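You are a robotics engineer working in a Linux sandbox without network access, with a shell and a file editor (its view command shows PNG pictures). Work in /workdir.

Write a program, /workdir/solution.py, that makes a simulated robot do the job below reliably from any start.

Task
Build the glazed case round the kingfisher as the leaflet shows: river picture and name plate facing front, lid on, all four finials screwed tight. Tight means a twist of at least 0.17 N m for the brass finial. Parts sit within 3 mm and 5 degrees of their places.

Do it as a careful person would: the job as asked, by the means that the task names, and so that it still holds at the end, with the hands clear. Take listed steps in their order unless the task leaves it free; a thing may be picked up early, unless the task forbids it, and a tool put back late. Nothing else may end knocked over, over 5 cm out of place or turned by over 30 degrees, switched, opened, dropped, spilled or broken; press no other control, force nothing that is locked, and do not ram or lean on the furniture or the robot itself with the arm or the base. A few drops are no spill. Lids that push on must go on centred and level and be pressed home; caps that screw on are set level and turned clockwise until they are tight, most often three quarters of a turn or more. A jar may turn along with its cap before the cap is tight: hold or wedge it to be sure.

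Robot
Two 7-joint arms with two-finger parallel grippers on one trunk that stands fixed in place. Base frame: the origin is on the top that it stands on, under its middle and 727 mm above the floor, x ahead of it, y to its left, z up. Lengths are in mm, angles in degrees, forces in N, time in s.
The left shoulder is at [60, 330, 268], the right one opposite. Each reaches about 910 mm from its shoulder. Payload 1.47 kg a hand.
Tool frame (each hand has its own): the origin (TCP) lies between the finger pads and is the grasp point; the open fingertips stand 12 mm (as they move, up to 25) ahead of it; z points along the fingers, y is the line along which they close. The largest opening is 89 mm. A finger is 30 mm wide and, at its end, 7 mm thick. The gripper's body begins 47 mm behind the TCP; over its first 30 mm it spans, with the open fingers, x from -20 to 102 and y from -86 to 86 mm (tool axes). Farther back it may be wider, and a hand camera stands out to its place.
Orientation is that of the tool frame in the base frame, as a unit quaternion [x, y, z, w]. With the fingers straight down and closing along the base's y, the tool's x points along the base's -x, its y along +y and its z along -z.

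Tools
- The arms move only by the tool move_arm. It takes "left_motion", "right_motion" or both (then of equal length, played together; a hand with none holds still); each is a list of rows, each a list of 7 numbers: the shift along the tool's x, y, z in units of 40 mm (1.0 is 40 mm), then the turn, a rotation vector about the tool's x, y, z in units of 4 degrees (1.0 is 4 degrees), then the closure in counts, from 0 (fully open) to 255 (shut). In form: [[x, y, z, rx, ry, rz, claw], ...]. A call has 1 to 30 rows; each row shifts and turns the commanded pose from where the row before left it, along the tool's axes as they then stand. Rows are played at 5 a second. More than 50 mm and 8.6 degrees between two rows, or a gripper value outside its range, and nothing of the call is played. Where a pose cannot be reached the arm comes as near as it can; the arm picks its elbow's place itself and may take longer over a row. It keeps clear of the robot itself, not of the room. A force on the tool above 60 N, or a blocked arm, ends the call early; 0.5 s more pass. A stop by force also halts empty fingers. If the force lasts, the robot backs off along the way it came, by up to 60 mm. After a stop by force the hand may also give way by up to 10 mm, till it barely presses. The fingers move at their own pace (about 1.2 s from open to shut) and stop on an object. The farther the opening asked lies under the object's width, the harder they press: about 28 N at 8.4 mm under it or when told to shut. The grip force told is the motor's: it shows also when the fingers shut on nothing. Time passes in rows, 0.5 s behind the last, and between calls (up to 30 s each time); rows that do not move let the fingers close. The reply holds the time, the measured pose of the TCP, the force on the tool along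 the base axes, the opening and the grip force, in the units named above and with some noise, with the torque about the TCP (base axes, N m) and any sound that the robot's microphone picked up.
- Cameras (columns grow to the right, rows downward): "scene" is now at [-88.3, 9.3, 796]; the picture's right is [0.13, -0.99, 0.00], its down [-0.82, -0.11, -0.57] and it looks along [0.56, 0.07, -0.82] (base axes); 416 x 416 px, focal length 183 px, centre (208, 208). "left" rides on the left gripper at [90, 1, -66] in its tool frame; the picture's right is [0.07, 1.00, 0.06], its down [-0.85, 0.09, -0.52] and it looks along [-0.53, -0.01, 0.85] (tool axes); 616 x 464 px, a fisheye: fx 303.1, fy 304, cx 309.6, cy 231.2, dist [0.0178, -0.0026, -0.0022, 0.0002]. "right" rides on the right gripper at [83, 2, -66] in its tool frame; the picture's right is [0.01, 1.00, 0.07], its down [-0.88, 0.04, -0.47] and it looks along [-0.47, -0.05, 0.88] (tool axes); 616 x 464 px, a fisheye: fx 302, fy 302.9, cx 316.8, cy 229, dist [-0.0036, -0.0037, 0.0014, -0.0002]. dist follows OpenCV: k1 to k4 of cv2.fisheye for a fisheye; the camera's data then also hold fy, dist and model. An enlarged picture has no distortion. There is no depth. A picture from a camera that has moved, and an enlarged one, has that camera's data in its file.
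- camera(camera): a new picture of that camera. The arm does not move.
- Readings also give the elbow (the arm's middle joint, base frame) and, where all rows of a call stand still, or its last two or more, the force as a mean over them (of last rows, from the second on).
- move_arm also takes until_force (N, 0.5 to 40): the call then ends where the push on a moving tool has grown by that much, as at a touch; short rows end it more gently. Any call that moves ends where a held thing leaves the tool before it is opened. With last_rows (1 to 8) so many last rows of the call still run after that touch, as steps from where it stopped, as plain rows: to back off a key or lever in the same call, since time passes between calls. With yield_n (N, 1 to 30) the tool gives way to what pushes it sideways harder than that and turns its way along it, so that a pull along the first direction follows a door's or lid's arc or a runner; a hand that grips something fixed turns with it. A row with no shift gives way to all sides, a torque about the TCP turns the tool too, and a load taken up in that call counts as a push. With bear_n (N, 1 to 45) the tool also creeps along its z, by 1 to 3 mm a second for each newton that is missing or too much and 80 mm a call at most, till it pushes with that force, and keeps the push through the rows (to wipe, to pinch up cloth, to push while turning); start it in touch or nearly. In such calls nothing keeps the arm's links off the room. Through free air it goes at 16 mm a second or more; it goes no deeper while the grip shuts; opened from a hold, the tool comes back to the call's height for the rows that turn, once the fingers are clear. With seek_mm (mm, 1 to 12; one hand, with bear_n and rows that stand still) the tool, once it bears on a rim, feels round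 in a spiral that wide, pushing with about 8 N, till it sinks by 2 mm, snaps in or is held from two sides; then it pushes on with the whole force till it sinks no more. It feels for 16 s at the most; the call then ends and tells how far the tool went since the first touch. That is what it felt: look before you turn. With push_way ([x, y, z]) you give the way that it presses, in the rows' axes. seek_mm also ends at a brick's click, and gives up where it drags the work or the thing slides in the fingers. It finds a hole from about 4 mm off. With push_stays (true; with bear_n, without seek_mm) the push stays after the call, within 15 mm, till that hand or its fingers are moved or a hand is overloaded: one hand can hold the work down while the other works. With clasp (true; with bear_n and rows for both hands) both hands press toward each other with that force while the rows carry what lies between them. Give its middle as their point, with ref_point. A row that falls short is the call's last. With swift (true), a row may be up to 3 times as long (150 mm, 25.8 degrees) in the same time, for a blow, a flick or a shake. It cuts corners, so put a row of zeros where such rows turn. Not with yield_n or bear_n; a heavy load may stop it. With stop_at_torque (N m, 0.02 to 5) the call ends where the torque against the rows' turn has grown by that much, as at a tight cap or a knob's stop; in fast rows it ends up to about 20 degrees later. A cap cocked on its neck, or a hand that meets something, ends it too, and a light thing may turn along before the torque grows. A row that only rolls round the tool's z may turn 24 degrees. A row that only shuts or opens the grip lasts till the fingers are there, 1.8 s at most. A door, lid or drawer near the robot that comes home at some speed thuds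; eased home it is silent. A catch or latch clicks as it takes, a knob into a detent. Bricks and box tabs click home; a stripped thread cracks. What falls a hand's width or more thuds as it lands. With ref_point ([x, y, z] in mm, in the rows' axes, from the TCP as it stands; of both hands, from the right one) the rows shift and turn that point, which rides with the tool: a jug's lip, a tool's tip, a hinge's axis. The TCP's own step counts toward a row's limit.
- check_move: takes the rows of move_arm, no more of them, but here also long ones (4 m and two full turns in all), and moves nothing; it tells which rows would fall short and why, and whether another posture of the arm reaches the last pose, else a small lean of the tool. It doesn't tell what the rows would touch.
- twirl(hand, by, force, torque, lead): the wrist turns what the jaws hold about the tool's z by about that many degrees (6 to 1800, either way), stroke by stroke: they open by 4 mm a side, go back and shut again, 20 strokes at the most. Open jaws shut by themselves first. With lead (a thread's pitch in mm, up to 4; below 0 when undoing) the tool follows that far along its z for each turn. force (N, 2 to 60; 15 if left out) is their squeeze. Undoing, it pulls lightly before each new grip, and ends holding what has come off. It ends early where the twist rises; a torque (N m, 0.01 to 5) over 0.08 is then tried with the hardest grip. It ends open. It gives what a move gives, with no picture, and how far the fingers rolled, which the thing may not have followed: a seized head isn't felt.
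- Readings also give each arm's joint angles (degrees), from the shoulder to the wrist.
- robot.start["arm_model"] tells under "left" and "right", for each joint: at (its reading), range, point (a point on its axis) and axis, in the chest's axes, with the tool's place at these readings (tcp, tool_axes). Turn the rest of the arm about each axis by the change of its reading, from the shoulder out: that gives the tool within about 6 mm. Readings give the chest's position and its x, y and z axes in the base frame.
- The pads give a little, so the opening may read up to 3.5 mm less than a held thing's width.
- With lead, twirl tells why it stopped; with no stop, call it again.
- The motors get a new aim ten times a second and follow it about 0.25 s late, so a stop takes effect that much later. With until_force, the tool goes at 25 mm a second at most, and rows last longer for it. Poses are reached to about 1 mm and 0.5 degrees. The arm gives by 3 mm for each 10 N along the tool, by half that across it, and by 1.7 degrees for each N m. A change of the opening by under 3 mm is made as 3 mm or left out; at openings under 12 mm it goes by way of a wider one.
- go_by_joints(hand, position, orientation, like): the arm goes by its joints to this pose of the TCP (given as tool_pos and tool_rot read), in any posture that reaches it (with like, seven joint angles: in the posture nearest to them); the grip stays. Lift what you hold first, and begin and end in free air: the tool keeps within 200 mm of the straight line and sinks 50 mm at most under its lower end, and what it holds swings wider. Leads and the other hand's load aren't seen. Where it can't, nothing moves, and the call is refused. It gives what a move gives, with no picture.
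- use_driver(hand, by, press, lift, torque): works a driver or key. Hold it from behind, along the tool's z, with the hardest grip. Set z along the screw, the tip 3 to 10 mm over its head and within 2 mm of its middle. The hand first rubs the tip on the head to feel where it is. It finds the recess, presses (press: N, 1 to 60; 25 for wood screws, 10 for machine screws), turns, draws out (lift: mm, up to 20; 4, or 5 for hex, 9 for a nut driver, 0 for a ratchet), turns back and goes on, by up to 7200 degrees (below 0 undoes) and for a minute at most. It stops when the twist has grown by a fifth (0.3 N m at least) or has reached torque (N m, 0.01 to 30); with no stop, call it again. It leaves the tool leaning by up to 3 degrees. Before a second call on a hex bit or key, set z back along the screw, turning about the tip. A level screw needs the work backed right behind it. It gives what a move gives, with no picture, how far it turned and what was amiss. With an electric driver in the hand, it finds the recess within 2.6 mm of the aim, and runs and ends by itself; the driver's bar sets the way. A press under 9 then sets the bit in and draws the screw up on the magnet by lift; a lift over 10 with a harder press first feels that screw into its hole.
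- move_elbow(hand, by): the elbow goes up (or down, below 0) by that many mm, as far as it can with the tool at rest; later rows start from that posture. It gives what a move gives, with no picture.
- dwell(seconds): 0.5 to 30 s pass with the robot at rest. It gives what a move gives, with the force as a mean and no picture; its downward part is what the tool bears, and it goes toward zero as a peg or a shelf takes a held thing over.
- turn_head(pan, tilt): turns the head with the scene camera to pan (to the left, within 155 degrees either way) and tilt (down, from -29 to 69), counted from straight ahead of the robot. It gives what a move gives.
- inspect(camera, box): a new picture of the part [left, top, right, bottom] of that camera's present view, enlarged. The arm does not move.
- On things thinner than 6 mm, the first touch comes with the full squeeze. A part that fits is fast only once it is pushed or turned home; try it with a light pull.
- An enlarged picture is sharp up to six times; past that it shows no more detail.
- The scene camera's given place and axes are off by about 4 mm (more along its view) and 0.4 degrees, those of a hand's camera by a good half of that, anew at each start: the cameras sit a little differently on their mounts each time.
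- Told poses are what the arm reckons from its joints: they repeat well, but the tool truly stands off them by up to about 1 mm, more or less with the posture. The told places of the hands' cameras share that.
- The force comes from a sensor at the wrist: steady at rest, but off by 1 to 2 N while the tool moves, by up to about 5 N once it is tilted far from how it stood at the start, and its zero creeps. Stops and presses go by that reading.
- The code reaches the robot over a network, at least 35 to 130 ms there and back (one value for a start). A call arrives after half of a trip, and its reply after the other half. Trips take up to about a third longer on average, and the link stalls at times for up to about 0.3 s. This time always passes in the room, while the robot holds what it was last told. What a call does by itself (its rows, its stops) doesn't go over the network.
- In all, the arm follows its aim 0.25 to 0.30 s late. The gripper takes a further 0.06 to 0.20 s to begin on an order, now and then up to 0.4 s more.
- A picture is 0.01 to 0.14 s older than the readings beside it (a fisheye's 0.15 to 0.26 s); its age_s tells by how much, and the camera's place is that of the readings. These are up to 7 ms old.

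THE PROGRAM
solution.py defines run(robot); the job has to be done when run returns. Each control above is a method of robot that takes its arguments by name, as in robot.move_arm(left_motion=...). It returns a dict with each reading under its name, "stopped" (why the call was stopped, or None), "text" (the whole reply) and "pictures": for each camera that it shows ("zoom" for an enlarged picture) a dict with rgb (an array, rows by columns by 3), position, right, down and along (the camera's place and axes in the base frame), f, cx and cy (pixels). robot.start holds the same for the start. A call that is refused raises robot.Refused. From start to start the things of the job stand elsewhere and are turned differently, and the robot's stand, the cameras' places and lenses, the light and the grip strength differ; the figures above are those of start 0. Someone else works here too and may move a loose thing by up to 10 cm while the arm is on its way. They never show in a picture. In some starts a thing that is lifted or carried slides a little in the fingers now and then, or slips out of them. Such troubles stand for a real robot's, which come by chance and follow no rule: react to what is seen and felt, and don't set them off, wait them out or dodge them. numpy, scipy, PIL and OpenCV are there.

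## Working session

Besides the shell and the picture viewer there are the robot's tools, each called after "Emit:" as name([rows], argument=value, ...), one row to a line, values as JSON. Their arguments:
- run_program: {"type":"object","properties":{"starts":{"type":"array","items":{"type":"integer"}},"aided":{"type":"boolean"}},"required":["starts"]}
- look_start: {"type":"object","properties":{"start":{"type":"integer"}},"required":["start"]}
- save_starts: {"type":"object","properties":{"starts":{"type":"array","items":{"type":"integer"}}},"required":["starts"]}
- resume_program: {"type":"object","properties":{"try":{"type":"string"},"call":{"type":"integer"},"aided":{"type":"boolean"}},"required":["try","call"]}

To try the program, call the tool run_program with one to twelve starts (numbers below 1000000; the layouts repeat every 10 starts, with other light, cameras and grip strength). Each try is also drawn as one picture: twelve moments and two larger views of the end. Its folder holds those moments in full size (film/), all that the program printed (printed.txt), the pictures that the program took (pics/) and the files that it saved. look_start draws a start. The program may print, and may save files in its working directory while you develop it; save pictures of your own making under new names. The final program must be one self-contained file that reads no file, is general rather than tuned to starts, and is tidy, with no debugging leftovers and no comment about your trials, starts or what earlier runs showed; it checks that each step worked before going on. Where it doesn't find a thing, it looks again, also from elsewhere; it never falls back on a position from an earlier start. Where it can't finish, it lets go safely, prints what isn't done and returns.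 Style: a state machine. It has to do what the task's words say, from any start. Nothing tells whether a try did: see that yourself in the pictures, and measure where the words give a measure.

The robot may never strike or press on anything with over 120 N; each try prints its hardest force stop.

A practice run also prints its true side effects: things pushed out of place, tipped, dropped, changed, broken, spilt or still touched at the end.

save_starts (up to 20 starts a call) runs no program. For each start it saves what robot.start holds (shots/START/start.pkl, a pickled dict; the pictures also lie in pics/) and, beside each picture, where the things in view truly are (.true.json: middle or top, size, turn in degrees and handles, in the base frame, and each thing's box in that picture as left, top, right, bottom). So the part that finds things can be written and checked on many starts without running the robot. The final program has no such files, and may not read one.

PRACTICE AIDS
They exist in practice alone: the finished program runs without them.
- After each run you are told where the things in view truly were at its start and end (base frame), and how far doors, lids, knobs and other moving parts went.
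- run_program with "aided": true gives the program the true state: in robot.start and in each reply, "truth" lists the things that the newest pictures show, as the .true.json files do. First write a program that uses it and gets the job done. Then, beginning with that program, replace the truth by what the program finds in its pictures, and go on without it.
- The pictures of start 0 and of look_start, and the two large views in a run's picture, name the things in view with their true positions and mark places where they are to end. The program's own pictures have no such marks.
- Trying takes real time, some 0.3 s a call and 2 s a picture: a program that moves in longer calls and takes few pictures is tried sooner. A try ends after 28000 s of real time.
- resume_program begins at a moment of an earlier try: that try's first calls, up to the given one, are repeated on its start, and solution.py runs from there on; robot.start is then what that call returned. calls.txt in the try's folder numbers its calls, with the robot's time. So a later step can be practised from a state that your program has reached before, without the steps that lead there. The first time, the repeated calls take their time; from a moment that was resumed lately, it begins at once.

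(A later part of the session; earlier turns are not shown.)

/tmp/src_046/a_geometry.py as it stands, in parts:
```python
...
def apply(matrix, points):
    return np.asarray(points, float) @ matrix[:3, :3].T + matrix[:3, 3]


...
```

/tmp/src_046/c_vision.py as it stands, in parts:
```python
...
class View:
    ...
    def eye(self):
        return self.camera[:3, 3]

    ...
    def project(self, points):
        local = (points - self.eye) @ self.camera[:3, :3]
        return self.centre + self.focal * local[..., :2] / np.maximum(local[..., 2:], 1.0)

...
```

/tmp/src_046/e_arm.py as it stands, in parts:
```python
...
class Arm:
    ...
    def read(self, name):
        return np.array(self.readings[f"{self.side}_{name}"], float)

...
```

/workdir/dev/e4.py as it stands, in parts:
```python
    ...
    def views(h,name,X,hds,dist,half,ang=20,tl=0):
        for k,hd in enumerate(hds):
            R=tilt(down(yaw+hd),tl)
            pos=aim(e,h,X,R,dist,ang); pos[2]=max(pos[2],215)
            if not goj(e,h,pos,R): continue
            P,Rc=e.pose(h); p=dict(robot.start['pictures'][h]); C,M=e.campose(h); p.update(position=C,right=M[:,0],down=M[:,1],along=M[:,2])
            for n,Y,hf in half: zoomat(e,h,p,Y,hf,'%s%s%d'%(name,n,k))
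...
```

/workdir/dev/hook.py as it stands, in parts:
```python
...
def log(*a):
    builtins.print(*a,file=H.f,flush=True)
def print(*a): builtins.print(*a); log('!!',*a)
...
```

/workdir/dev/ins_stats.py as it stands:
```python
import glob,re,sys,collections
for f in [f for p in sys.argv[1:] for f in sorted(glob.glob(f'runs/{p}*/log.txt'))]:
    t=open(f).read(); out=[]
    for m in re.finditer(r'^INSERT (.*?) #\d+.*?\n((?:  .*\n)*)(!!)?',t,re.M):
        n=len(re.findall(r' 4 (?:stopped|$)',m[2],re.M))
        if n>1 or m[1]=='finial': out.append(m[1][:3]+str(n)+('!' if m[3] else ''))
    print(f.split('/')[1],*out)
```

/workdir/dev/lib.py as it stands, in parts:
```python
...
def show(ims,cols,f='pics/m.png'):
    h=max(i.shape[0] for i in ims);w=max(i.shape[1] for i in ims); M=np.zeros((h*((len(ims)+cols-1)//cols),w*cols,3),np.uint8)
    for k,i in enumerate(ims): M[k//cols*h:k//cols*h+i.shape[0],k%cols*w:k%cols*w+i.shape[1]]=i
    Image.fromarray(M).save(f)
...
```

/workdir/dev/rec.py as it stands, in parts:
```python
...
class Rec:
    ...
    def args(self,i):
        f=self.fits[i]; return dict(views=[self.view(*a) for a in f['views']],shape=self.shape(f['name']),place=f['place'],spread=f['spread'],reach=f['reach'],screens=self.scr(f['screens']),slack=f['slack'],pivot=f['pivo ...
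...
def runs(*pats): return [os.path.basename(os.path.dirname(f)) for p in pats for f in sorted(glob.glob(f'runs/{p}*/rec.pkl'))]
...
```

Emit:
run_program(starts=[165,166,167,168,169,170,171,172])

```text
start 165: the program ran to its end; ended at 1188 s after 850 calls; force stops 0; side effects: none; picture: runs/047_start165/film.png
truly, at the start (base frame, mm): case plinth middle [436.0, 48.0, 91.0], turned 46.0 degrees; grooved pillar middle [362.0, -121.0, 67.0], turned -127.0 degrees; grooved pillar middle [306.0, -137.0, 67.0], turned -112.0 degrees; grooved pillar middle [316.0, -80.0, 67.0], turned 62.0 degrees; grooved pillar middle [266.0, -110.0, 67.0], turned -71.0 degrees; painted backdrop middle [233.0, -27.0, 69.0], turned 46.0 degrees; narrow pane middle [133.0, -130.0, 69.0], turned 46.0 degrees; narrow pane middle [186.0, -182.0, 69.0], turned 46.0 degrees; wide pane middle [157.0, -5.0, 69.0], turned 46.0 degrees; kingfisher middle [597.0, 131.0, 66.0], turned 46.0 degrees; reed tuft middle [658.0, 195.0, 56.0], turned -90.0 degrees; river pebble middle [704.0, 242.0, 23.0], turned 55.0 degrees; kingfisher name plate middle [248.0, -235.0, 23.0], turned -134.0 degrees; case lid middle [519.0, 318.0, 27.0], turned 46.0 degrees; brass finial middle [544.0, 177.0, 17.0], turned -32.0 degrees; brass finial middle [563.0, 209.0, 17.0], turned 5.0 degrees
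truly, at the end (base frame, mm): case plinth middle [436.0, 48.0, 91.0], turned 46.0 degrees; grooved pillar middle [341.0, 30.0, 98.0], turned -45.0 degrees; grooved pillar middle [520.0, 76.0, 98.0], turned -42.0 degrees; grooved pillar middle [451.0, 143.0, 98.0], turned 46.0 degrees; grooved pillar middle [411.0, -37.0, 98.0], turned -45.0 degrees; painted backdrop middle [396.0, 87.0, 100.0], turned 46.0 degrees; narrow pane middle [486.0, 110.0, 100.0], turned 136.0 degrees; narrow pane middle [375.0, -3.0, 100.0], turned 137.0 degrees; wide pane middle [465.0, 20.0, 100.0], turned 46.0 degrees; kingfisher middle [429.0, 51.0, 85.0], turned 45.0 degrees; reed tuft middle [451.0, 104.0, 78.0], turned 79.0 degrees; river pebble middle [412.0, 18.0, 46.0], turned 9.0 degrees; kingfisher name plate middle [482.0, 4.0, 45.0], turned 46.0 degrees; case lid middle [431.0, 52.0, 175.0], turned 46.0 degrees; brass finial middle [341.0, 30.0, 187.0], turned -118.0 degrees; brass finial middle [410.0, -37.0, 187.0], turned -92.0 degrees
The case is built and all four finials are tight.
sim 1188 real 1747 press None

start 166: the program ran to its end; ended at 1348 s after 1009 calls; force stops 0; side effects: none; picture: runs/047_start166/film.png
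truly, at the start (base frame, mm): case plinth middle [442.0, -10.0, 89.0], turned 39.0 degrees; grooved pillar middle [346.0, -169.0, 65.0], turned -145.0 degrees; grooved pillar middle [285.0, -215.0, 65.0], turned 55.0 degrees; grooved pillar middle [300.0, -129.0, 65.0], turned -116.0 degrees; grooved pillar middle [255.0, -148.0, 65.0], turned -37.0 degrees; painted backdrop middle [232.0, -61.0, 67.0], turned 39.0 degrees; narrow pane middle [120.0, -152.0, 67.0], turned 39.0 degrees; narrow pane middle [167.0, -210.0, 67.0], turned 39.0 degrees; wide pane middle [159.0, -30.0, 67.0], turned 39.0 degrees; kingfisher middle [612.0, 55.0, 64.0], turned 39.0 degrees; reed tuft middle [680.0, 111.0, 54.0], turned 41.0 degrees; river pebble middle [731.0, 152.0, 21.0], turned 66.0 degrees; kingfisher name plate middle [223.0, -270.0, 20.0], turned -141.0 degrees; case lid middle [555.0, 249.0, 25.0], turned 39.0 degrees; brass finial middle [564.0, 86.0, 15.0], turned 76.0 degrees; brass finial middle [612.0, 120.0, 15.0], turned -55.0 degrees
truly, at the end (base frame, mm): case plinth middle [442.0, -10.0, 89.0], turned 39.0 degrees; grooved pillar middle [407.0, -91.0, 96.0], turned -53.0 degrees; grooved pillar middle [346.0, -16.0, 96.0], turned 39.0 degrees; grooved pillar middle [529.0, 9.0, 96.0], turned -48.0 degrees; grooved pillar middle [468.0, 83.0, 96.0], turned -51.0 degrees; painted backdrop middle [408.0, 34.0, 98.0], turned 39.0 degrees; narrow pane middle [499.0, 46.0, 98.0], turned 129.0 degrees; narrow pane middle [376.0, -53.0, 98.0], turned -51.0 degrees; wide pane middle [469.0, -42.0, 98.0], turned 39.0 degrees; kingfisher middle [435.0, -6.0, 82.0], turned 38.0 degrees; reed tuft middle [463.0, 43.0, 76.0], turned 140.0 degrees; river pebble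 middle [415.0, -37.0, 43.0], turned -9.0 degrees; kingfisher name plate middle [483.0, -59.0, 43.0], turned 39.0 degrees; case lid middle [438.0, -5.0, 173.0], turned 39.0 degrees; brass finial middle [346.0, -17.0, 184.0], turned 22.0 degrees; brass finial middle [407.0, -91.0, 184.0], turned -51.0 degrees
lift: the part slipped out of the fingers
The case is built and all four finials are tight.
sim 1348 real 2059 press None

start 167: the program ran to its end; ended at 1605 s after 1344 calls; force stops 0; side effects: none; picture: runs/047_start167/film.png
truly, at the start (base frame, mm): case plinth middle [445.0, 30.0, 90.0], turned 44.0 degrees; grooved pillar middle [356.0, -125.0, 67.0], turned -136.0 degrees; grooved pillar middle [331.0, -162.0, 67.0], turned 99.0 degrees; grooved pillar middle [310.0, -99.0, 67.0], turned -125.0 degrees; grooved pillar middle [271.0, -124.0, 67.0], turned 16.0 degrees; painted backdrop middle [241.0, -39.0, 68.0], turned 44.0 degrees; narrow pane middle [138.0, -140.0, 68.0], turned 44.0 degrees; narrow pane middle [189.0, -193.0, 68.0], turned 44.0 degrees; wide pane middle [165.0, -16.0, 68.0], turned 44.0 degrees; kingfisher middle [608.0, 109.0, 65.0], turned 44.0 degrees; reed tuft middle [671.0, 170.0, 55.0], turned 32.0 degrees; river pebble middle [718.0, 216.0, 23.0], turned 31.0 degrees; kingfisher name plate middle [250.0, -248.0, 22.0], turned -136.0 degrees; case lid middle [535.0, 296.0, 26.0], turned 44.0 degrees; brass finial middle [559.0, 163.0, 17.0], turned 159.0 degrees; brass finial middle [602.0, 188.0, 17.0], turned -10.0 degrees
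truly, at the end (base frame, mm): case plinth middle [445.0, 30.0, 90.0], turned 44.0 degrees; grooved pillar middle [417.0, -54.0, 97.0], turned -136.0 degrees; grooved pillar middle [350.0, 15.0, 97.0], turned 133.0 degrees; grooved pillar middle [530.0, 56.0, 97.0], turned -45.0 degrees; grooved pillar middle [463.0, 125.0, 97.0], turned 44.0 degrees; painted backdrop middle [407.0, 69.0, 99.0], turned 44.0 degrees; narrow pane middle [497.0, 90.0, 99.0], turned -47.0 degrees; narrow pane middle [384.0, -20.0, 99.0], turned -46.0 degrees; wide pane middle [474.0, 1.0, 99.0], turned 44.0 degrees; kingfisher middle [439.0, 33.0, 84.0], turned 45.0 degrees; reed tuft middle [462.0, 84.0, 77.0], turned -158.0 degrees; river pebble middle [420.0, 0.0, 45.0], turned -134.0 degrees; kingfisher name plate middle [490.0, -16.0, 44.0], turned 44.0 degrees; case lid middle [440.0, 34.0, 175.0], turned 44.0 degrees; brass finial middle [463.0, 125.0, 185.0], turned 62.0 degrees; brass finial middle [530.0, 56.0, 185.0], turned -70.0 degrees
lift: the part slipped out of the fingers
carry: the part slipped out of the fingers
lift: the part slipped out of the fingers
The case is built and all four finials are tight.
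sim 1605 real 2483 press None

start 168: the program ran to its end; ended at 1145 s after 844 calls; force stops 0; side effects: none; picture: runs/047_start168/film.png
truly, at the start (base frame, mm): case plinth middle [466.0, 7.0, 87.0], turned 48.0 degrees; grooved pillar middle [386.0, -151.0, 64.0], turned -132.0 degrees; grooved pillar middle [335.0, -218.0, 64.0], turned -47.0 degrees; grooved pillar middle [342.0, -111.0, 64.0], turned -132.0 degrees; grooved pillar middle [301.0, -179.0, 64.0], turned -87.0 degrees; painted backdrop middle [266.0, -73.0, 66.0], turned 48.0 degrees; narrow pane middle [170.0, -178.0, 66.0], turned 48.0 degrees; narrow pane middle [224.0, -228.0, 66.0], turned 48.0 degrees; wide pane middle [190.0, -53.0, 66.0], turned 48.0 degrees; kingfisher middle [623.0, 95.0, 63.0], turned 42.0 degrees; reed tuft middle [683.0, 159.0, 53.0], turned 3.0 degrees; river pebble middle [726.0, 207.0, 20.0], turned -99.0 degrees; kingfisher name plate middle [287.0, -280.0, 20.0], turned -132.0 degrees; case lid middle [540.0, 277.0, 24.0], turned 48.0 degrees; brass finial middle [569.0, 120.0, 14.0], turned 23.0 degrees; brass finial middle [601.0, 190.0, 14.0], turned -118.0 degrees
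truly, at the end (base frame, mm): case plinth middle [466.0, 8.0, 87.0], turned 48.0 degrees; grooved pillar middle [549.0, 38.0, 94.0], turned -41.0 degrees; grooved pillar middle [443.0, -78.0, 94.0], turned 46.0 degrees; grooved pillar middle [478.0, 103.0, 94.0], turned -132.0 degrees; grooved pillar middle [372.0, -13.0, 94.0], turned -43.0 degrees; painted backdrop middle [426.0, 45.0, 96.0], turned 48.0 degrees; narrow pane middle [514.0, 71.0, 96.0], turned 137.0 degrees; narrow pane middle [408.0, -45.0, 96.0], turned -42.0 degrees; wide pane middle [496.0, -19.0, 96.0], turned 47.0 degrees; kingfisher middle [459.0, 10.0, 81.0], turned 46.0 degrees; reed tuft middle [479.0, 62.0, 75.0], turned 105.0 degrees; river pebble middle [442.0, -24.0, 42.0], turned 105.0 degrees; kingfisher name plate middle [513.0, -35.0, 42.0], turned 47.0 degrees; case lid middle [461.0, 12.0, 171.0], turned 47.0 degrees; brass finial middle [372.0, -13.0, 182.0], turned -45.0 degrees; brass finial middle [478.0, 103.0, 182.0], turned -155.0 degrees
The case is built and all four finials are tight.
sim 1145 real 1670 press None

start 169: the program ran to its end; ended at 1456 s after 1148 calls; force stops 0; side effects: none; picture: runs/047_start169/film.png
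truly, at the start (base frame, mm): case plinth middle [538.0, 124.0, 87.0], turned 76.0 degrees; grooved pillar middle [540.0, -74.0, 63.0], turned -115.0 degrees; grooved pillar middle [527.0, -143.0, 63.0], turned -13.0 degrees; grooved pillar middle [498.0, -53.0, 63.0], turned -87.0 degrees; grooved pillar middle [471.0, -99.0, 63.0], turned -39.0 degrees; painted backdrop middle [324.0, -63.0, 65.0], turned 76.0 degrees; narrow pane middle [366.0, -184.0, 65.0], turned 76.0 degrees; narrow pane middle [438.0, -202.0, 65.0], turned 76.0 degrees; wide pane middle [400.0, -44.0, 65.0], turned 76.0 degrees; kingfisher middle [635.0, 277.0, 62.0], turned 76.0 degrees; reed tuft middle [656.0, 363.0, 51.0], turned 155.0 degrees; river pebble middle [671.0, 426.0, 19.0], turned -143.0 degrees; kingfisher name plate middle [519.0, -216.0, 18.0], turned -104.0 degrees; case lid middle [473.0, 398.0, 22.0], turned 76.0 degrees; brass finial middle [578.0, 266.0, 13.0], turned -52.0 degrees; brass finial middle [573.0, 337.0, 13.0], turned 76.0 degrees
truly, at the end (base frame, mm): case plinth middle [537.0, 124.0, 87.0], turned 76.0 degrees; grooved pillar middle [596.0, 191.0, 93.0], turned -103.0 degrees; grooved pillar middle [464.0, 60.0, 93.0], turned 74.0 degrees; grooved pillar middle [558.0, 37.0, 93.0], turned -14.0 degrees; grooved pillar middle [503.0, 214.0, 93.0], turned 76.0 degrees; painted backdrop middle [484.0, 138.0, 95.0], turned 76.0 degrees; narrow pane middle [550.0, 202.0, 95.0], turned 166.0 degrees; narrow pane middle [511.0, 49.0, 95.0], turned -14.0 degrees; wide pane middle [578.0, 115.0, 95.0], turned 76.0 degrees; kingfisher middle [530.0, 123.0, 80.0], turned 75.0 degrees; reed tuft middle [523.0, 179.0, 74.0], turned -26.0 degrees; river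 pebble middle [532.0, 84.0, 41.0], turned 171.0 degrees; kingfisher name plate middle [600.0, 108.0, 40.0], turned 76.0 degrees; case lid middle [531.0, 125.0, 171.0], turned 76.0 degrees; brass finial middle [464.0, 61.0, 181.0], turned -150.0 degrees; brass finial middle [558.0, 37.0, 181.0], turned -137.0 degrees
lift: the part slipped out of the fingers
carry: the part slipped out of the fingers
The case is built and all four finials are tight.
sim 1456 real 2220 press None

start 170: the program ran to its end; ended at 1873 s after 1697 calls; force stops 0; side effects: none; picture: runs/047_start170/film.png
truly, at the start (base frame, mm): case plinth middle [525.0, 31.0, 88.0], turned 58.0 degrees; grooved pillar middle [460.0, -137.0, 64.0], turned -18.0 degrees; grooved pillar middle [451.0, -173.0, 64.0], turned 106.0 degrees; grooved pillar middle [407.0, -124.0, 64.0], turned 135.0 degrees; grooved pillar middle [390.0, -159.0, 64.0], turned -119.0 degrees; painted backdrop middle [261.0, -78.0, 66.0], turned 58.0 degrees; narrow pane middle [263.0, -206.0, 66.0], turned 58.0 degrees; narrow pane middle [326.0, -246.0, 66.0], turned 58.0 degrees; wide pane middle [340.0, -84.0, 66.0], turned 58.0 degrees; kingfisher middle [666.0, 146.0, 63.0], turned 58.0 degrees; reed tuft middle [713.0, 221.0, 53.0], turned 19.0 degrees; river pebble middle [748.0, 276.0, 20.0], turned -65.0 degrees; kingfisher name plate middle [398.0, -286.0, 19.0], turned -122.0 degrees; case lid middle [551.0, 313.0, 24.0], turned 58.0 degrees; brass finial middle [596.0, 193.0, 14.0], turned 88.0 degrees; brass finial middle [631.0, 232.0, 14.0], turned -64.0 degrees
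truly, at the end (base frame, mm): case plinth middle [524.0, 31.0, 88.0], turned 57.0 degrees; grooved pillar middle [517.0, -58.0, 95.0], turned -34.0 degrees; grooved pillar middle [435.0, -5.0, 95.0], turned 146.0 degrees; grooved pillar middle [602.0, 76.0, 95.0], turned 149.0 degrees; grooved pillar middle [520.0, 129.0, 95.0], turned -122.0 degrees; painted backdrop middle [478.0, 62.0, 97.0], turned 58.0 degrees; narrow pane middle [561.0, 102.0, 97.0], turned 147.0 degrees; narrow pane middle [476.0, -31.0, 97.0], turned 148.0 degrees; wide pane middle [560.0, 9.0, 97.0], turned 57.0 degrees; kingfisher middle [517.0, 33.0, 82.0], turned 56.0 degrees; reed tuft middle [528.0, 89.0, 75.0], turned 60.0 degrees; river pebble middle [507.0, -4.0, 42.0], turned -140.0 degrees; kingfisher name plate middle [579.0, -3.0, 42.0], turned 57.0 degrees; case lid middle [518.0, 34.0, 173.0], turned 57.0 degrees; brass finial middle [516.0, -58.0, 183.0], turned -17.0 degrees; brass finial middle [602.0, 76.0, 183.0], turned -112.0 degrees
lift: the part slipped out of the fingers
recover: stopped in row 1 (right hand): the held thing left the tool; the commanded pose is now the measured one
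pick: the fingers missed the narrow pane
recover: the arm fell short
present: the part slipped out of the fingers
present: stopped (left hand): the held thing left the tool; the commanded pose is now the measured one
present: the narrow pane slipped out of the fingers
lift: the part slipped out of the fingers
The case is built and all four finials are tight.
sim 1872 real 2890 press None

start 171: the program ran to its end; ended at 1241 s after 863 calls; force stops 0; side effects: none; picture: runs/047_start171/film.png
truly, at the start (base frame, mm): case plinth middle [451.0, -5.0, 92.0], turned 37.0 degrees; grooved pillar middle [331.0, -140.0, 67.0], turned 130.0 degrees; grooved pillar middle [302.0, -178.0, 67.0], turned -144.0 degrees; grooved pillar middle [291.0, -109.0, 67.0], turned 124.0 degrees; grooved pillar middle [248.0, -163.0, 67.0], turned -15.0 degrees; painted backdrop middle [159.0, -13.0, 69.0], turned 37.0 degrees; narrow pane middle [114.0, -137.0, 69.0], turned 37.0 degrees; narrow pane middle [160.0, -198.0, 69.0], turned 37.0 degrees; wide pane middle [232.0, -48.0, 69.0], turned 37.0 degrees; kingfisher middle [629.0, 54.0, 66.0], turned 37.0 degrees; reed tuft middle [701.0, 109.0, 56.0], turned -52.0 degrees; river pebble middle [755.0, 149.0, 22.0], turned -162.0 degrees; kingfisher name plate middle [214.0, -263.0, 21.0], turned -145.0 degrees; case lid middle [579.0, 256.0, 26.0], turned 37.0 degrees; brass finial middle [584.0, 98.0, 16.0], turned -129.0 degrees; brass finial middle [611.0, 125.0, 16.0], turned -34.0 degrees
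truly, at the end (base frame, mm): case plinth middle [451.0, -5.0, 92.0], turned 37.0 degrees; grooved pillar middle [352.0, -8.0, 99.0], turned -142.0 degrees; grooved pillar middle [411.0, -88.0, 99.0], turned -142.0 degrees; grooved pillar middle [481.0, 90.0, 99.0], turned 38.0 degrees; grooved pillar middle [541.0, 11.0, 99.0], turned 39.0 degrees; painted backdrop middle [417.0, 41.0, 101.0], turned 37.0 degrees; narrow pane middle [511.0, 50.0, 101.0], turned -53.0 degrees; narrow pane middle [382.0, -48.0, 101.0], turned 127.0 degrees; wide pane middle [476.0, -38.0, 101.0], turned 37.0 degrees; kingfisher middle [445.0, 0.0, 85.0], turned 38.0 degrees; reed tuft middle [475.0, 49.0, 78.0], turned 60.0 degrees; river pebble middle [422.0, -32.0, 45.0], turned 121.0 degrees; kingfisher name plate middle [491.0, -57.0, 44.0], turned 37.0 degrees; case lid middle [447.0, 1.0, 179.0], turned 37.0 degrees; brass finial middle [352.0, -8.0, 190.0], turned -177.0 degrees; brass finial middle [412.0, -87.0, 190.0], turned -132.0 degrees
The case is built and all four finials are tight.
sim 1241 real 1818 press None

start 172: the program ran to its end; ended at 1232 s after 848 calls; force stops 0; side effects: none; picture: runs/047_start172/film.png
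truly, at the start (base frame, mm): case plinth middle [535.0, -4.0, 88.0], turned 54.0 degrees; grooved pillar middle [451.0, -179.0, 64.0], turned -118.0 degrees; grooved pillar middle [418.0, -217.0, 64.0], turned 58.0 degrees; grooved pillar middle [422.0, -136.0, 64.0], turned 148.0 degrees; grooved pillar middle [386.0, -184.0, 64.0], turned 119.0 degrees; painted backdrop middle [342.0, -105.0, 66.0], turned 54.0 degrees; narrow pane middle [257.0, -222.0, 66.0], turned 54.0 degrees; narrow pane middle [317.0, -266.0, 66.0], turned 54.0 degrees; wide pane middle [264.0, -94.0, 66.0], turned 54.0 degrees; kingfisher middle [684.0, 100.0, 63.0], turned 54.0 degrees; reed tuft middle [736.0, 171.0, 53.0], turned 17.0 degrees; river pebble middle [775.0, 224.0, 20.0], turned 2.0 degrees; kingfisher name plate middle [385.0, -311.0, 19.0], turned -126.0 degrees; case lid middle [581.0, 275.0, 24.0], turned 54.0 degrees; brass finial middle [628.0, 126.0, 14.0], turned -109.0 degrees; brass finial middle [659.0, 172.0, 14.0], turned -97.0 degrees
truly, at the end (base frame, mm): case plinth middle [534.0, -3.0, 88.0], turned 54.0 degrees; grooved pillar middle [614.0, 37.0, 95.0], turned -126.0 degrees; grooved pillar middle [442.0, -35.0, 95.0], turned 54.0 degrees; grooved pillar middle [536.0, 94.0, 95.0], turned 54.0 degrees; grooved pillar middle [520.0, -91.0, 95.0], turned -126.0 degrees; painted backdrop middle [490.0, 29.0, 97.0], turned 54.0 degrees; narrow pane middle [575.0, 65.0, 97.0], turned -36.0 degrees; narrow pane middle [482.0, -63.0, 97.0], turned -36.0 degrees; wide pane middle [566.0, -27.0, 97.0], turned 54.0 degrees; kingfisher middle [527.0, -2.0, 82.0], turned 55.0 degrees; reed tuft middle [542.0, 53.0, 75.0], turned 128.0 degrees; river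 pebble middle [515.0, -37.0, 42.0], turned -78.0 degrees; kingfisher name plate middle [586.0, -41.0, 42.0], turned 54.0 degrees; case lid middle [529.0, 1.0, 173.0], turned 54.0 degrees; brass finial middle [442.0, -34.0, 183.0], turned -177.0 degrees; brass finial middle [614.0, 36.0, 183.0], turned -166.0 degrees
The case is built and all four finials are tight.
sim 1232 real 1801 press None
```

```bash
cd /workdir && rm -rf /tmp/src_047; cp -r src /tmp/src_047; python dev/ins_stats.py 047; grep -B3 -E "^!! " runs/047_start170/log.txt | cut -c1-150; grep -h -B3 -E "^!! (lift|carry)" runs/047_start16[679]/log.txt runs/046_start158/log.txt | grep -E "^(LIFT|CARRY)" | cut -c1-40; ls runs/047_start170/film | tail -4; cat > /tmp/a.py <<'E'
exec(open('dev/rec.py').read())
ims=[]
for name in runs('047'):
    R=Rec(name); ims.append(cv2.resize(cv2.imdecode(R.views[-2]['jpg'],1)[::-1,::-1,::-1],(380,380),interpolation=cv2.INTER_AREA))
show(ims,4)
E
python /tmp/a.py
```

```text
047_start165 fin1 fin2 fin1 fin1
047_start166 fin1 fin1 fin1 fin1
047_start167 fin1 fin1 fin1 fin1
047_start168 fin1 fin2 fin1 fin1
047_start169 fin1 fin1 fin2 fin1
047_start170 fin1 fin2 fin1 fin1
047_start171 fin2 fin1 fin1 fin1
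047_start172 fin2 fin2 fin1 fin1
LIFT narrow pane #618 t 804 real 1127
    #619 r move P [-337.2   18.9  145.9] F [-0.3  0.1 -1. ] w 2.9   
    #620 r move P [-336.5   18.6  165.2] F [-0.4  0.  -0.4] w 0.0   stopped in row 1 (right hand): the held thing left the tool; the commanded pose is
!! lift: the part slipped out of the fingers
RECOVER narrow pane #620 t 808 real 1137
    #621 r move P [-336.8   18.7  170.4] F [-0.5  0.  -0.3] w 0.0   stopped in row 1 (right hand): the held thing left the tool; the commanded pose is
!! recover: stopped in row 1 (right hand): the held thing left the tool; the commanded pose is now the measured one
--
    #780 l move P [-336.7   17.2   36.7] F [ 0.1  0.4 -0.6] w 88.8  6 
    #781 l move P [-347.5   13.9   53.2] F [-2.7 -1.7  4.6] w 33.6   stopped in row 1 (left hand): the held thing left the tool; the commanded pose is
    #782 l move P [-348.    13.8   54.8] F [ 0.2  0.4 -0.8] w 88.8   
!! pick: the fingers missed the narrow pane
RECOVER narrow pane #782 t 933 real 1348
    #783 l move P [-342.9   15.    68.2] F [ 0.3  0.1 -1.2] w 88.8   
!! recover: the arm fell short
--
    #947 l move P [-416.4   47.2   39.6] F [ 0.3  0.3 -1.1] w 82.3   
PRESENT narrow pane #947 t 1055 real 1548
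    #948 l move P [-416.    47.7   44.9] F [ 0.2  0.5 -0.9] w 0.0   stopped in row 1 (left hand): the held thing left the tool; the commanded pose is 
!! present: the part slipped out of the fingers
--
PRESENT narrow pane #1110 t 1175 real 1767
    #1111 l move P [-416.4   47.3  338.8] F [ 0.2  0.2 -1.7] w 82.8   
    #1112 l go_b P [ 43.2 116.7 272.4] F [ 0.1  0.3 -1. ] w 60.5   heard: thud | stopped (left hand): the held thing left the tool; the commanded pose
!! present: stopped (left hand): the held thing left the tool; the commanded pose is now the measured one
RECOVER narrow pane #1112 t 1181 real 1777
PRESENT narrow pane #1112 t 1181 real 1777
    #1113 l move P [ 43.3 117.3 340. ] F [ 0.1  0.4 -0.9] w 0.0   
!! present: the narrow pane slipped out of the fingers
--
    #1468 l move P [174.8  20.1  52.6] F [ 0.4  0.7 -1.8] w 23.5   
    #1469 l move P [175.1  19.7  60.2] F [ 0.3  0.7 -1.7] w 23.5   
    #1470 l move P [174.6  87.   60.5] F [ 0.5  0.7 -1.3] w 0.0  4 stopped in row 3 (left hand): the held thing left the tool; the commanded pose is n
!! lift: the part slipped out of the fingers
--
  fit360 finial v[282, 283, 284] q 0.62 [ 0.2  0.6 -0.4] [-0.5  0.5  0.3]
CHOOSE  #1695 t 1868 real 2887
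FINISH finial #1695 t 1868 real 2887
!! The case is built and all four finials are tight.
!! sim 1872 real 2890 press None
LIFT finial #690 t 975 real 1431
LIFT lid #654 t 880 real 1268
CARRY finial #858 t 1093 real 1640
CARRY finial #913 t 1226 real 1842
LIFT name plate #156 t 168 real 268
CARRY kingfisher #447 t 531 real 855
08_1066s.png
09_1313s.png
10_1549s.png
11_1873s.png
```

View /workdir/pics/m.png

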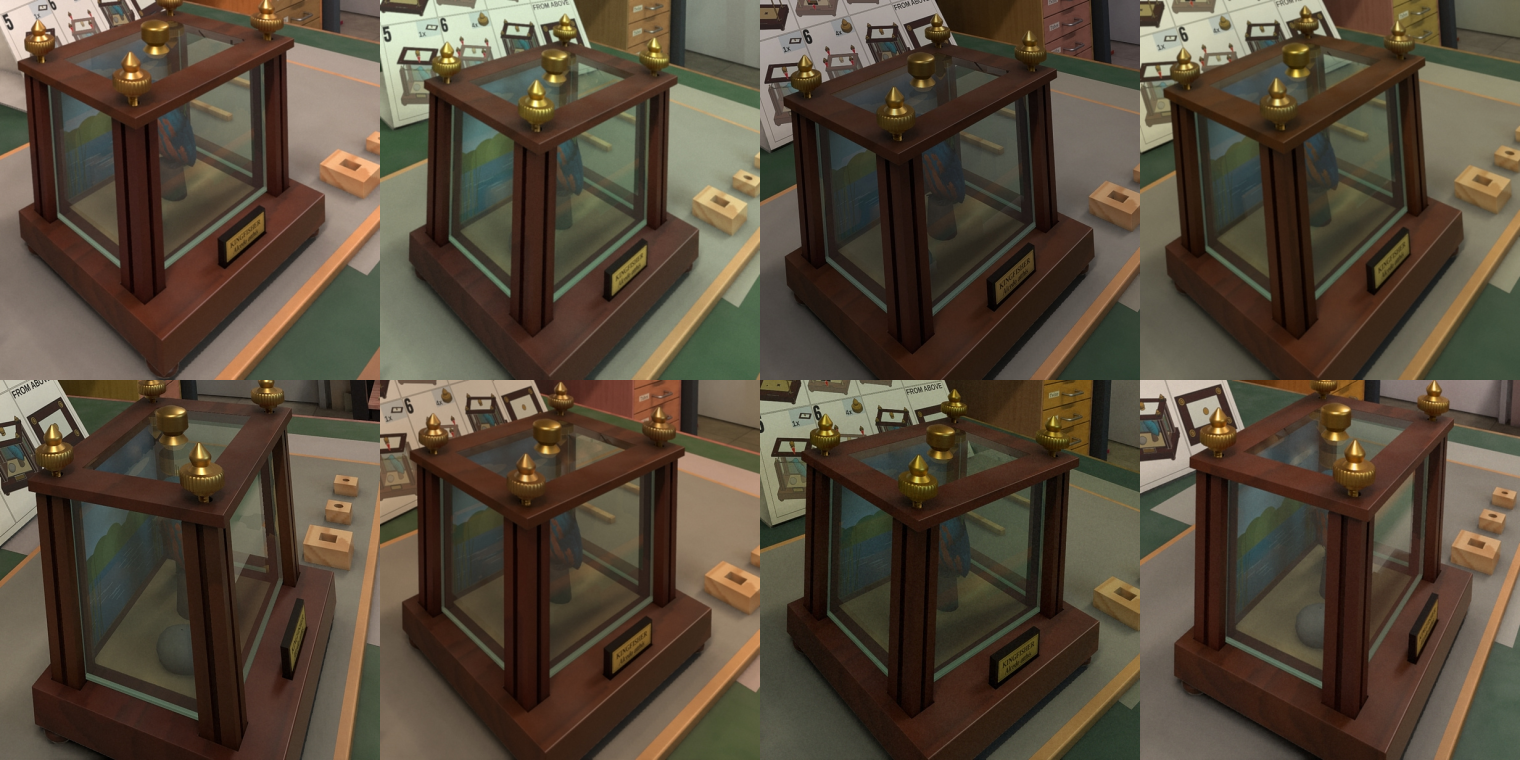

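```bash
cd /workdir && grep -c -E "^HAND_OVER pillar" runs/0[234]*/log.txt | grep -v ":0"; echo; grep -c -E "^HAND_OVER (narrow|wide)" runs/0[234]*/log.txt | grep -v ":0"; cat > /tmp/a.py <<'E'
exec(open('dev/rec.py').read())
def crop(R,i,k,S=380,m=.58):
    a=R.args(i); v=a['views'][k]; P=v.project(apply(R.fits[i]['Q'],a['shape'].corners)); c=(P.max(0)+P.min(0))/2; h=np.ptp(P,axis=0).max()*m
    im=cv2.imdecode(R.views[v.id]['jpg'],1)[...,::-1]; s=S/2/h; im=np.uint8(255*(im/255)**.7)
    return cv2.warpAffine(im,np.c_[s*np.eye(2),S/2-s*c],(S,S),flags=cv2.INTER_CUBIC)
ims=[]
R=Rec('047_start170')
I=[i for i,f in enumerate(R.fits) if f['state'] in('present','hand_over') and f['name']=='narrow pane']; print(I)
ims+=[crop(R,I[0],0,500),crop(R,I[0],1,500)]
I=[i for i,f in enumerate(R.fits) if f['state'] in('align',) and f['name']=='narrow pane']; print(I)
ims+=[crop(R,I[-1],2,500)]
I=[i for i,f in enumerate(R.fits) if f['state'] in('align',) and f['name']=='pillar']
ims+=[crop(R,I[0],2,500)]
for name in runs('039','043','045','046'):
    if 'HAND_OVER pillar' in open(f'runs/{name}/log.txt').read():
        R=Rec(name); I=[i for i,f in enumerate(R.fits) if f['state'] in('hand_over') and f['name']=='pillar']; print(name,I)
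        ims+=[crop(R,I[0]-2,0,500),crop(R,I[0],1,500)]; break
show(ims,3)
E
python /tmp/a.py
```

```text
runs/023_start46/log.txt:1
runs/023_start7/log.txt:1
runs/039_start136/log.txt:1

runs/023_start46/log.txt:1
runs/026_start43/log.txt:1
runs/026_start58/log.txt:1
runs/026_start61/log.txt:1
runs/045_start152/log.txt:1
runs/047_start170/log.txt:1
[164, 165, 166]
[145, 148, 170, 173]
039_start136 [109, 110]
```

View /workdir/pics/m.png

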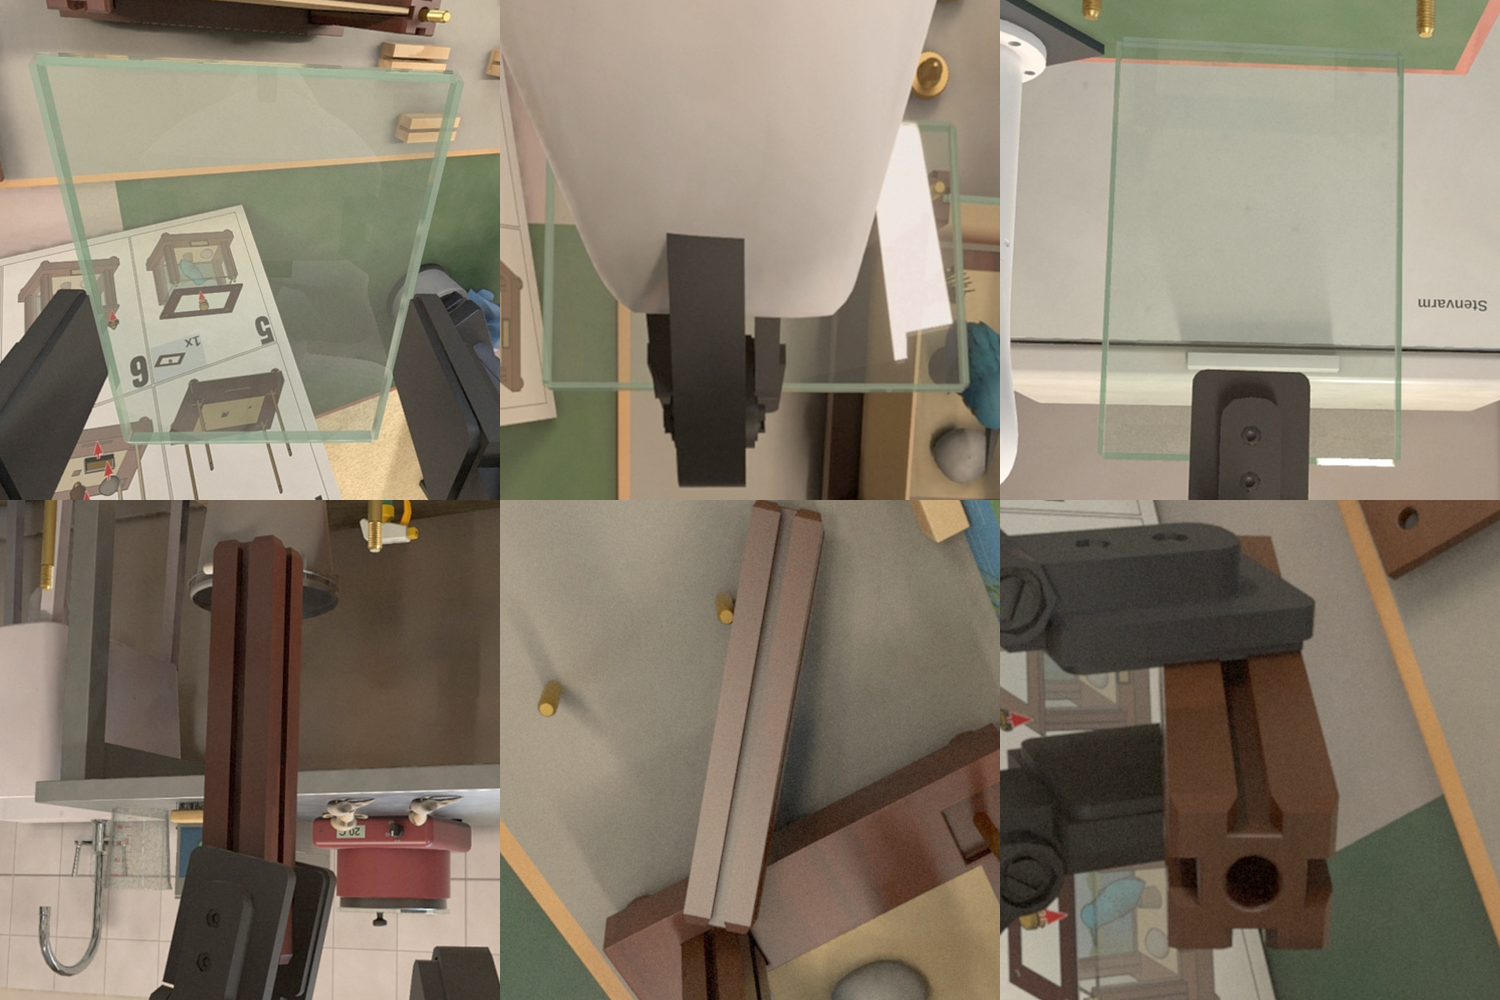

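```bash
cd /workdir && cat mk.sh && ./mk.sh final && python dev/unused.py; awk 'length>120' solution.py | head; wc solution.py; python -c "import ast;ast.parse(open('solution.py').read());print('ok')"; grep -n -i -E "truth|open\(|imwrite|savez|pickle|debug|start [0-9]|trial" solution.py | head -20
```

```text
#!/bin/bash
# mk.sh dev0 | dev1 | final
cat src/*.py > solution.py
[ "$1" = final ] || { echo "SCREW=${1#dev}" >> solution.py; cat dev/hook.py >> solution.py; }
python -c "import solution"
fn run
  2042  12962 105888 solution.py
ok
```

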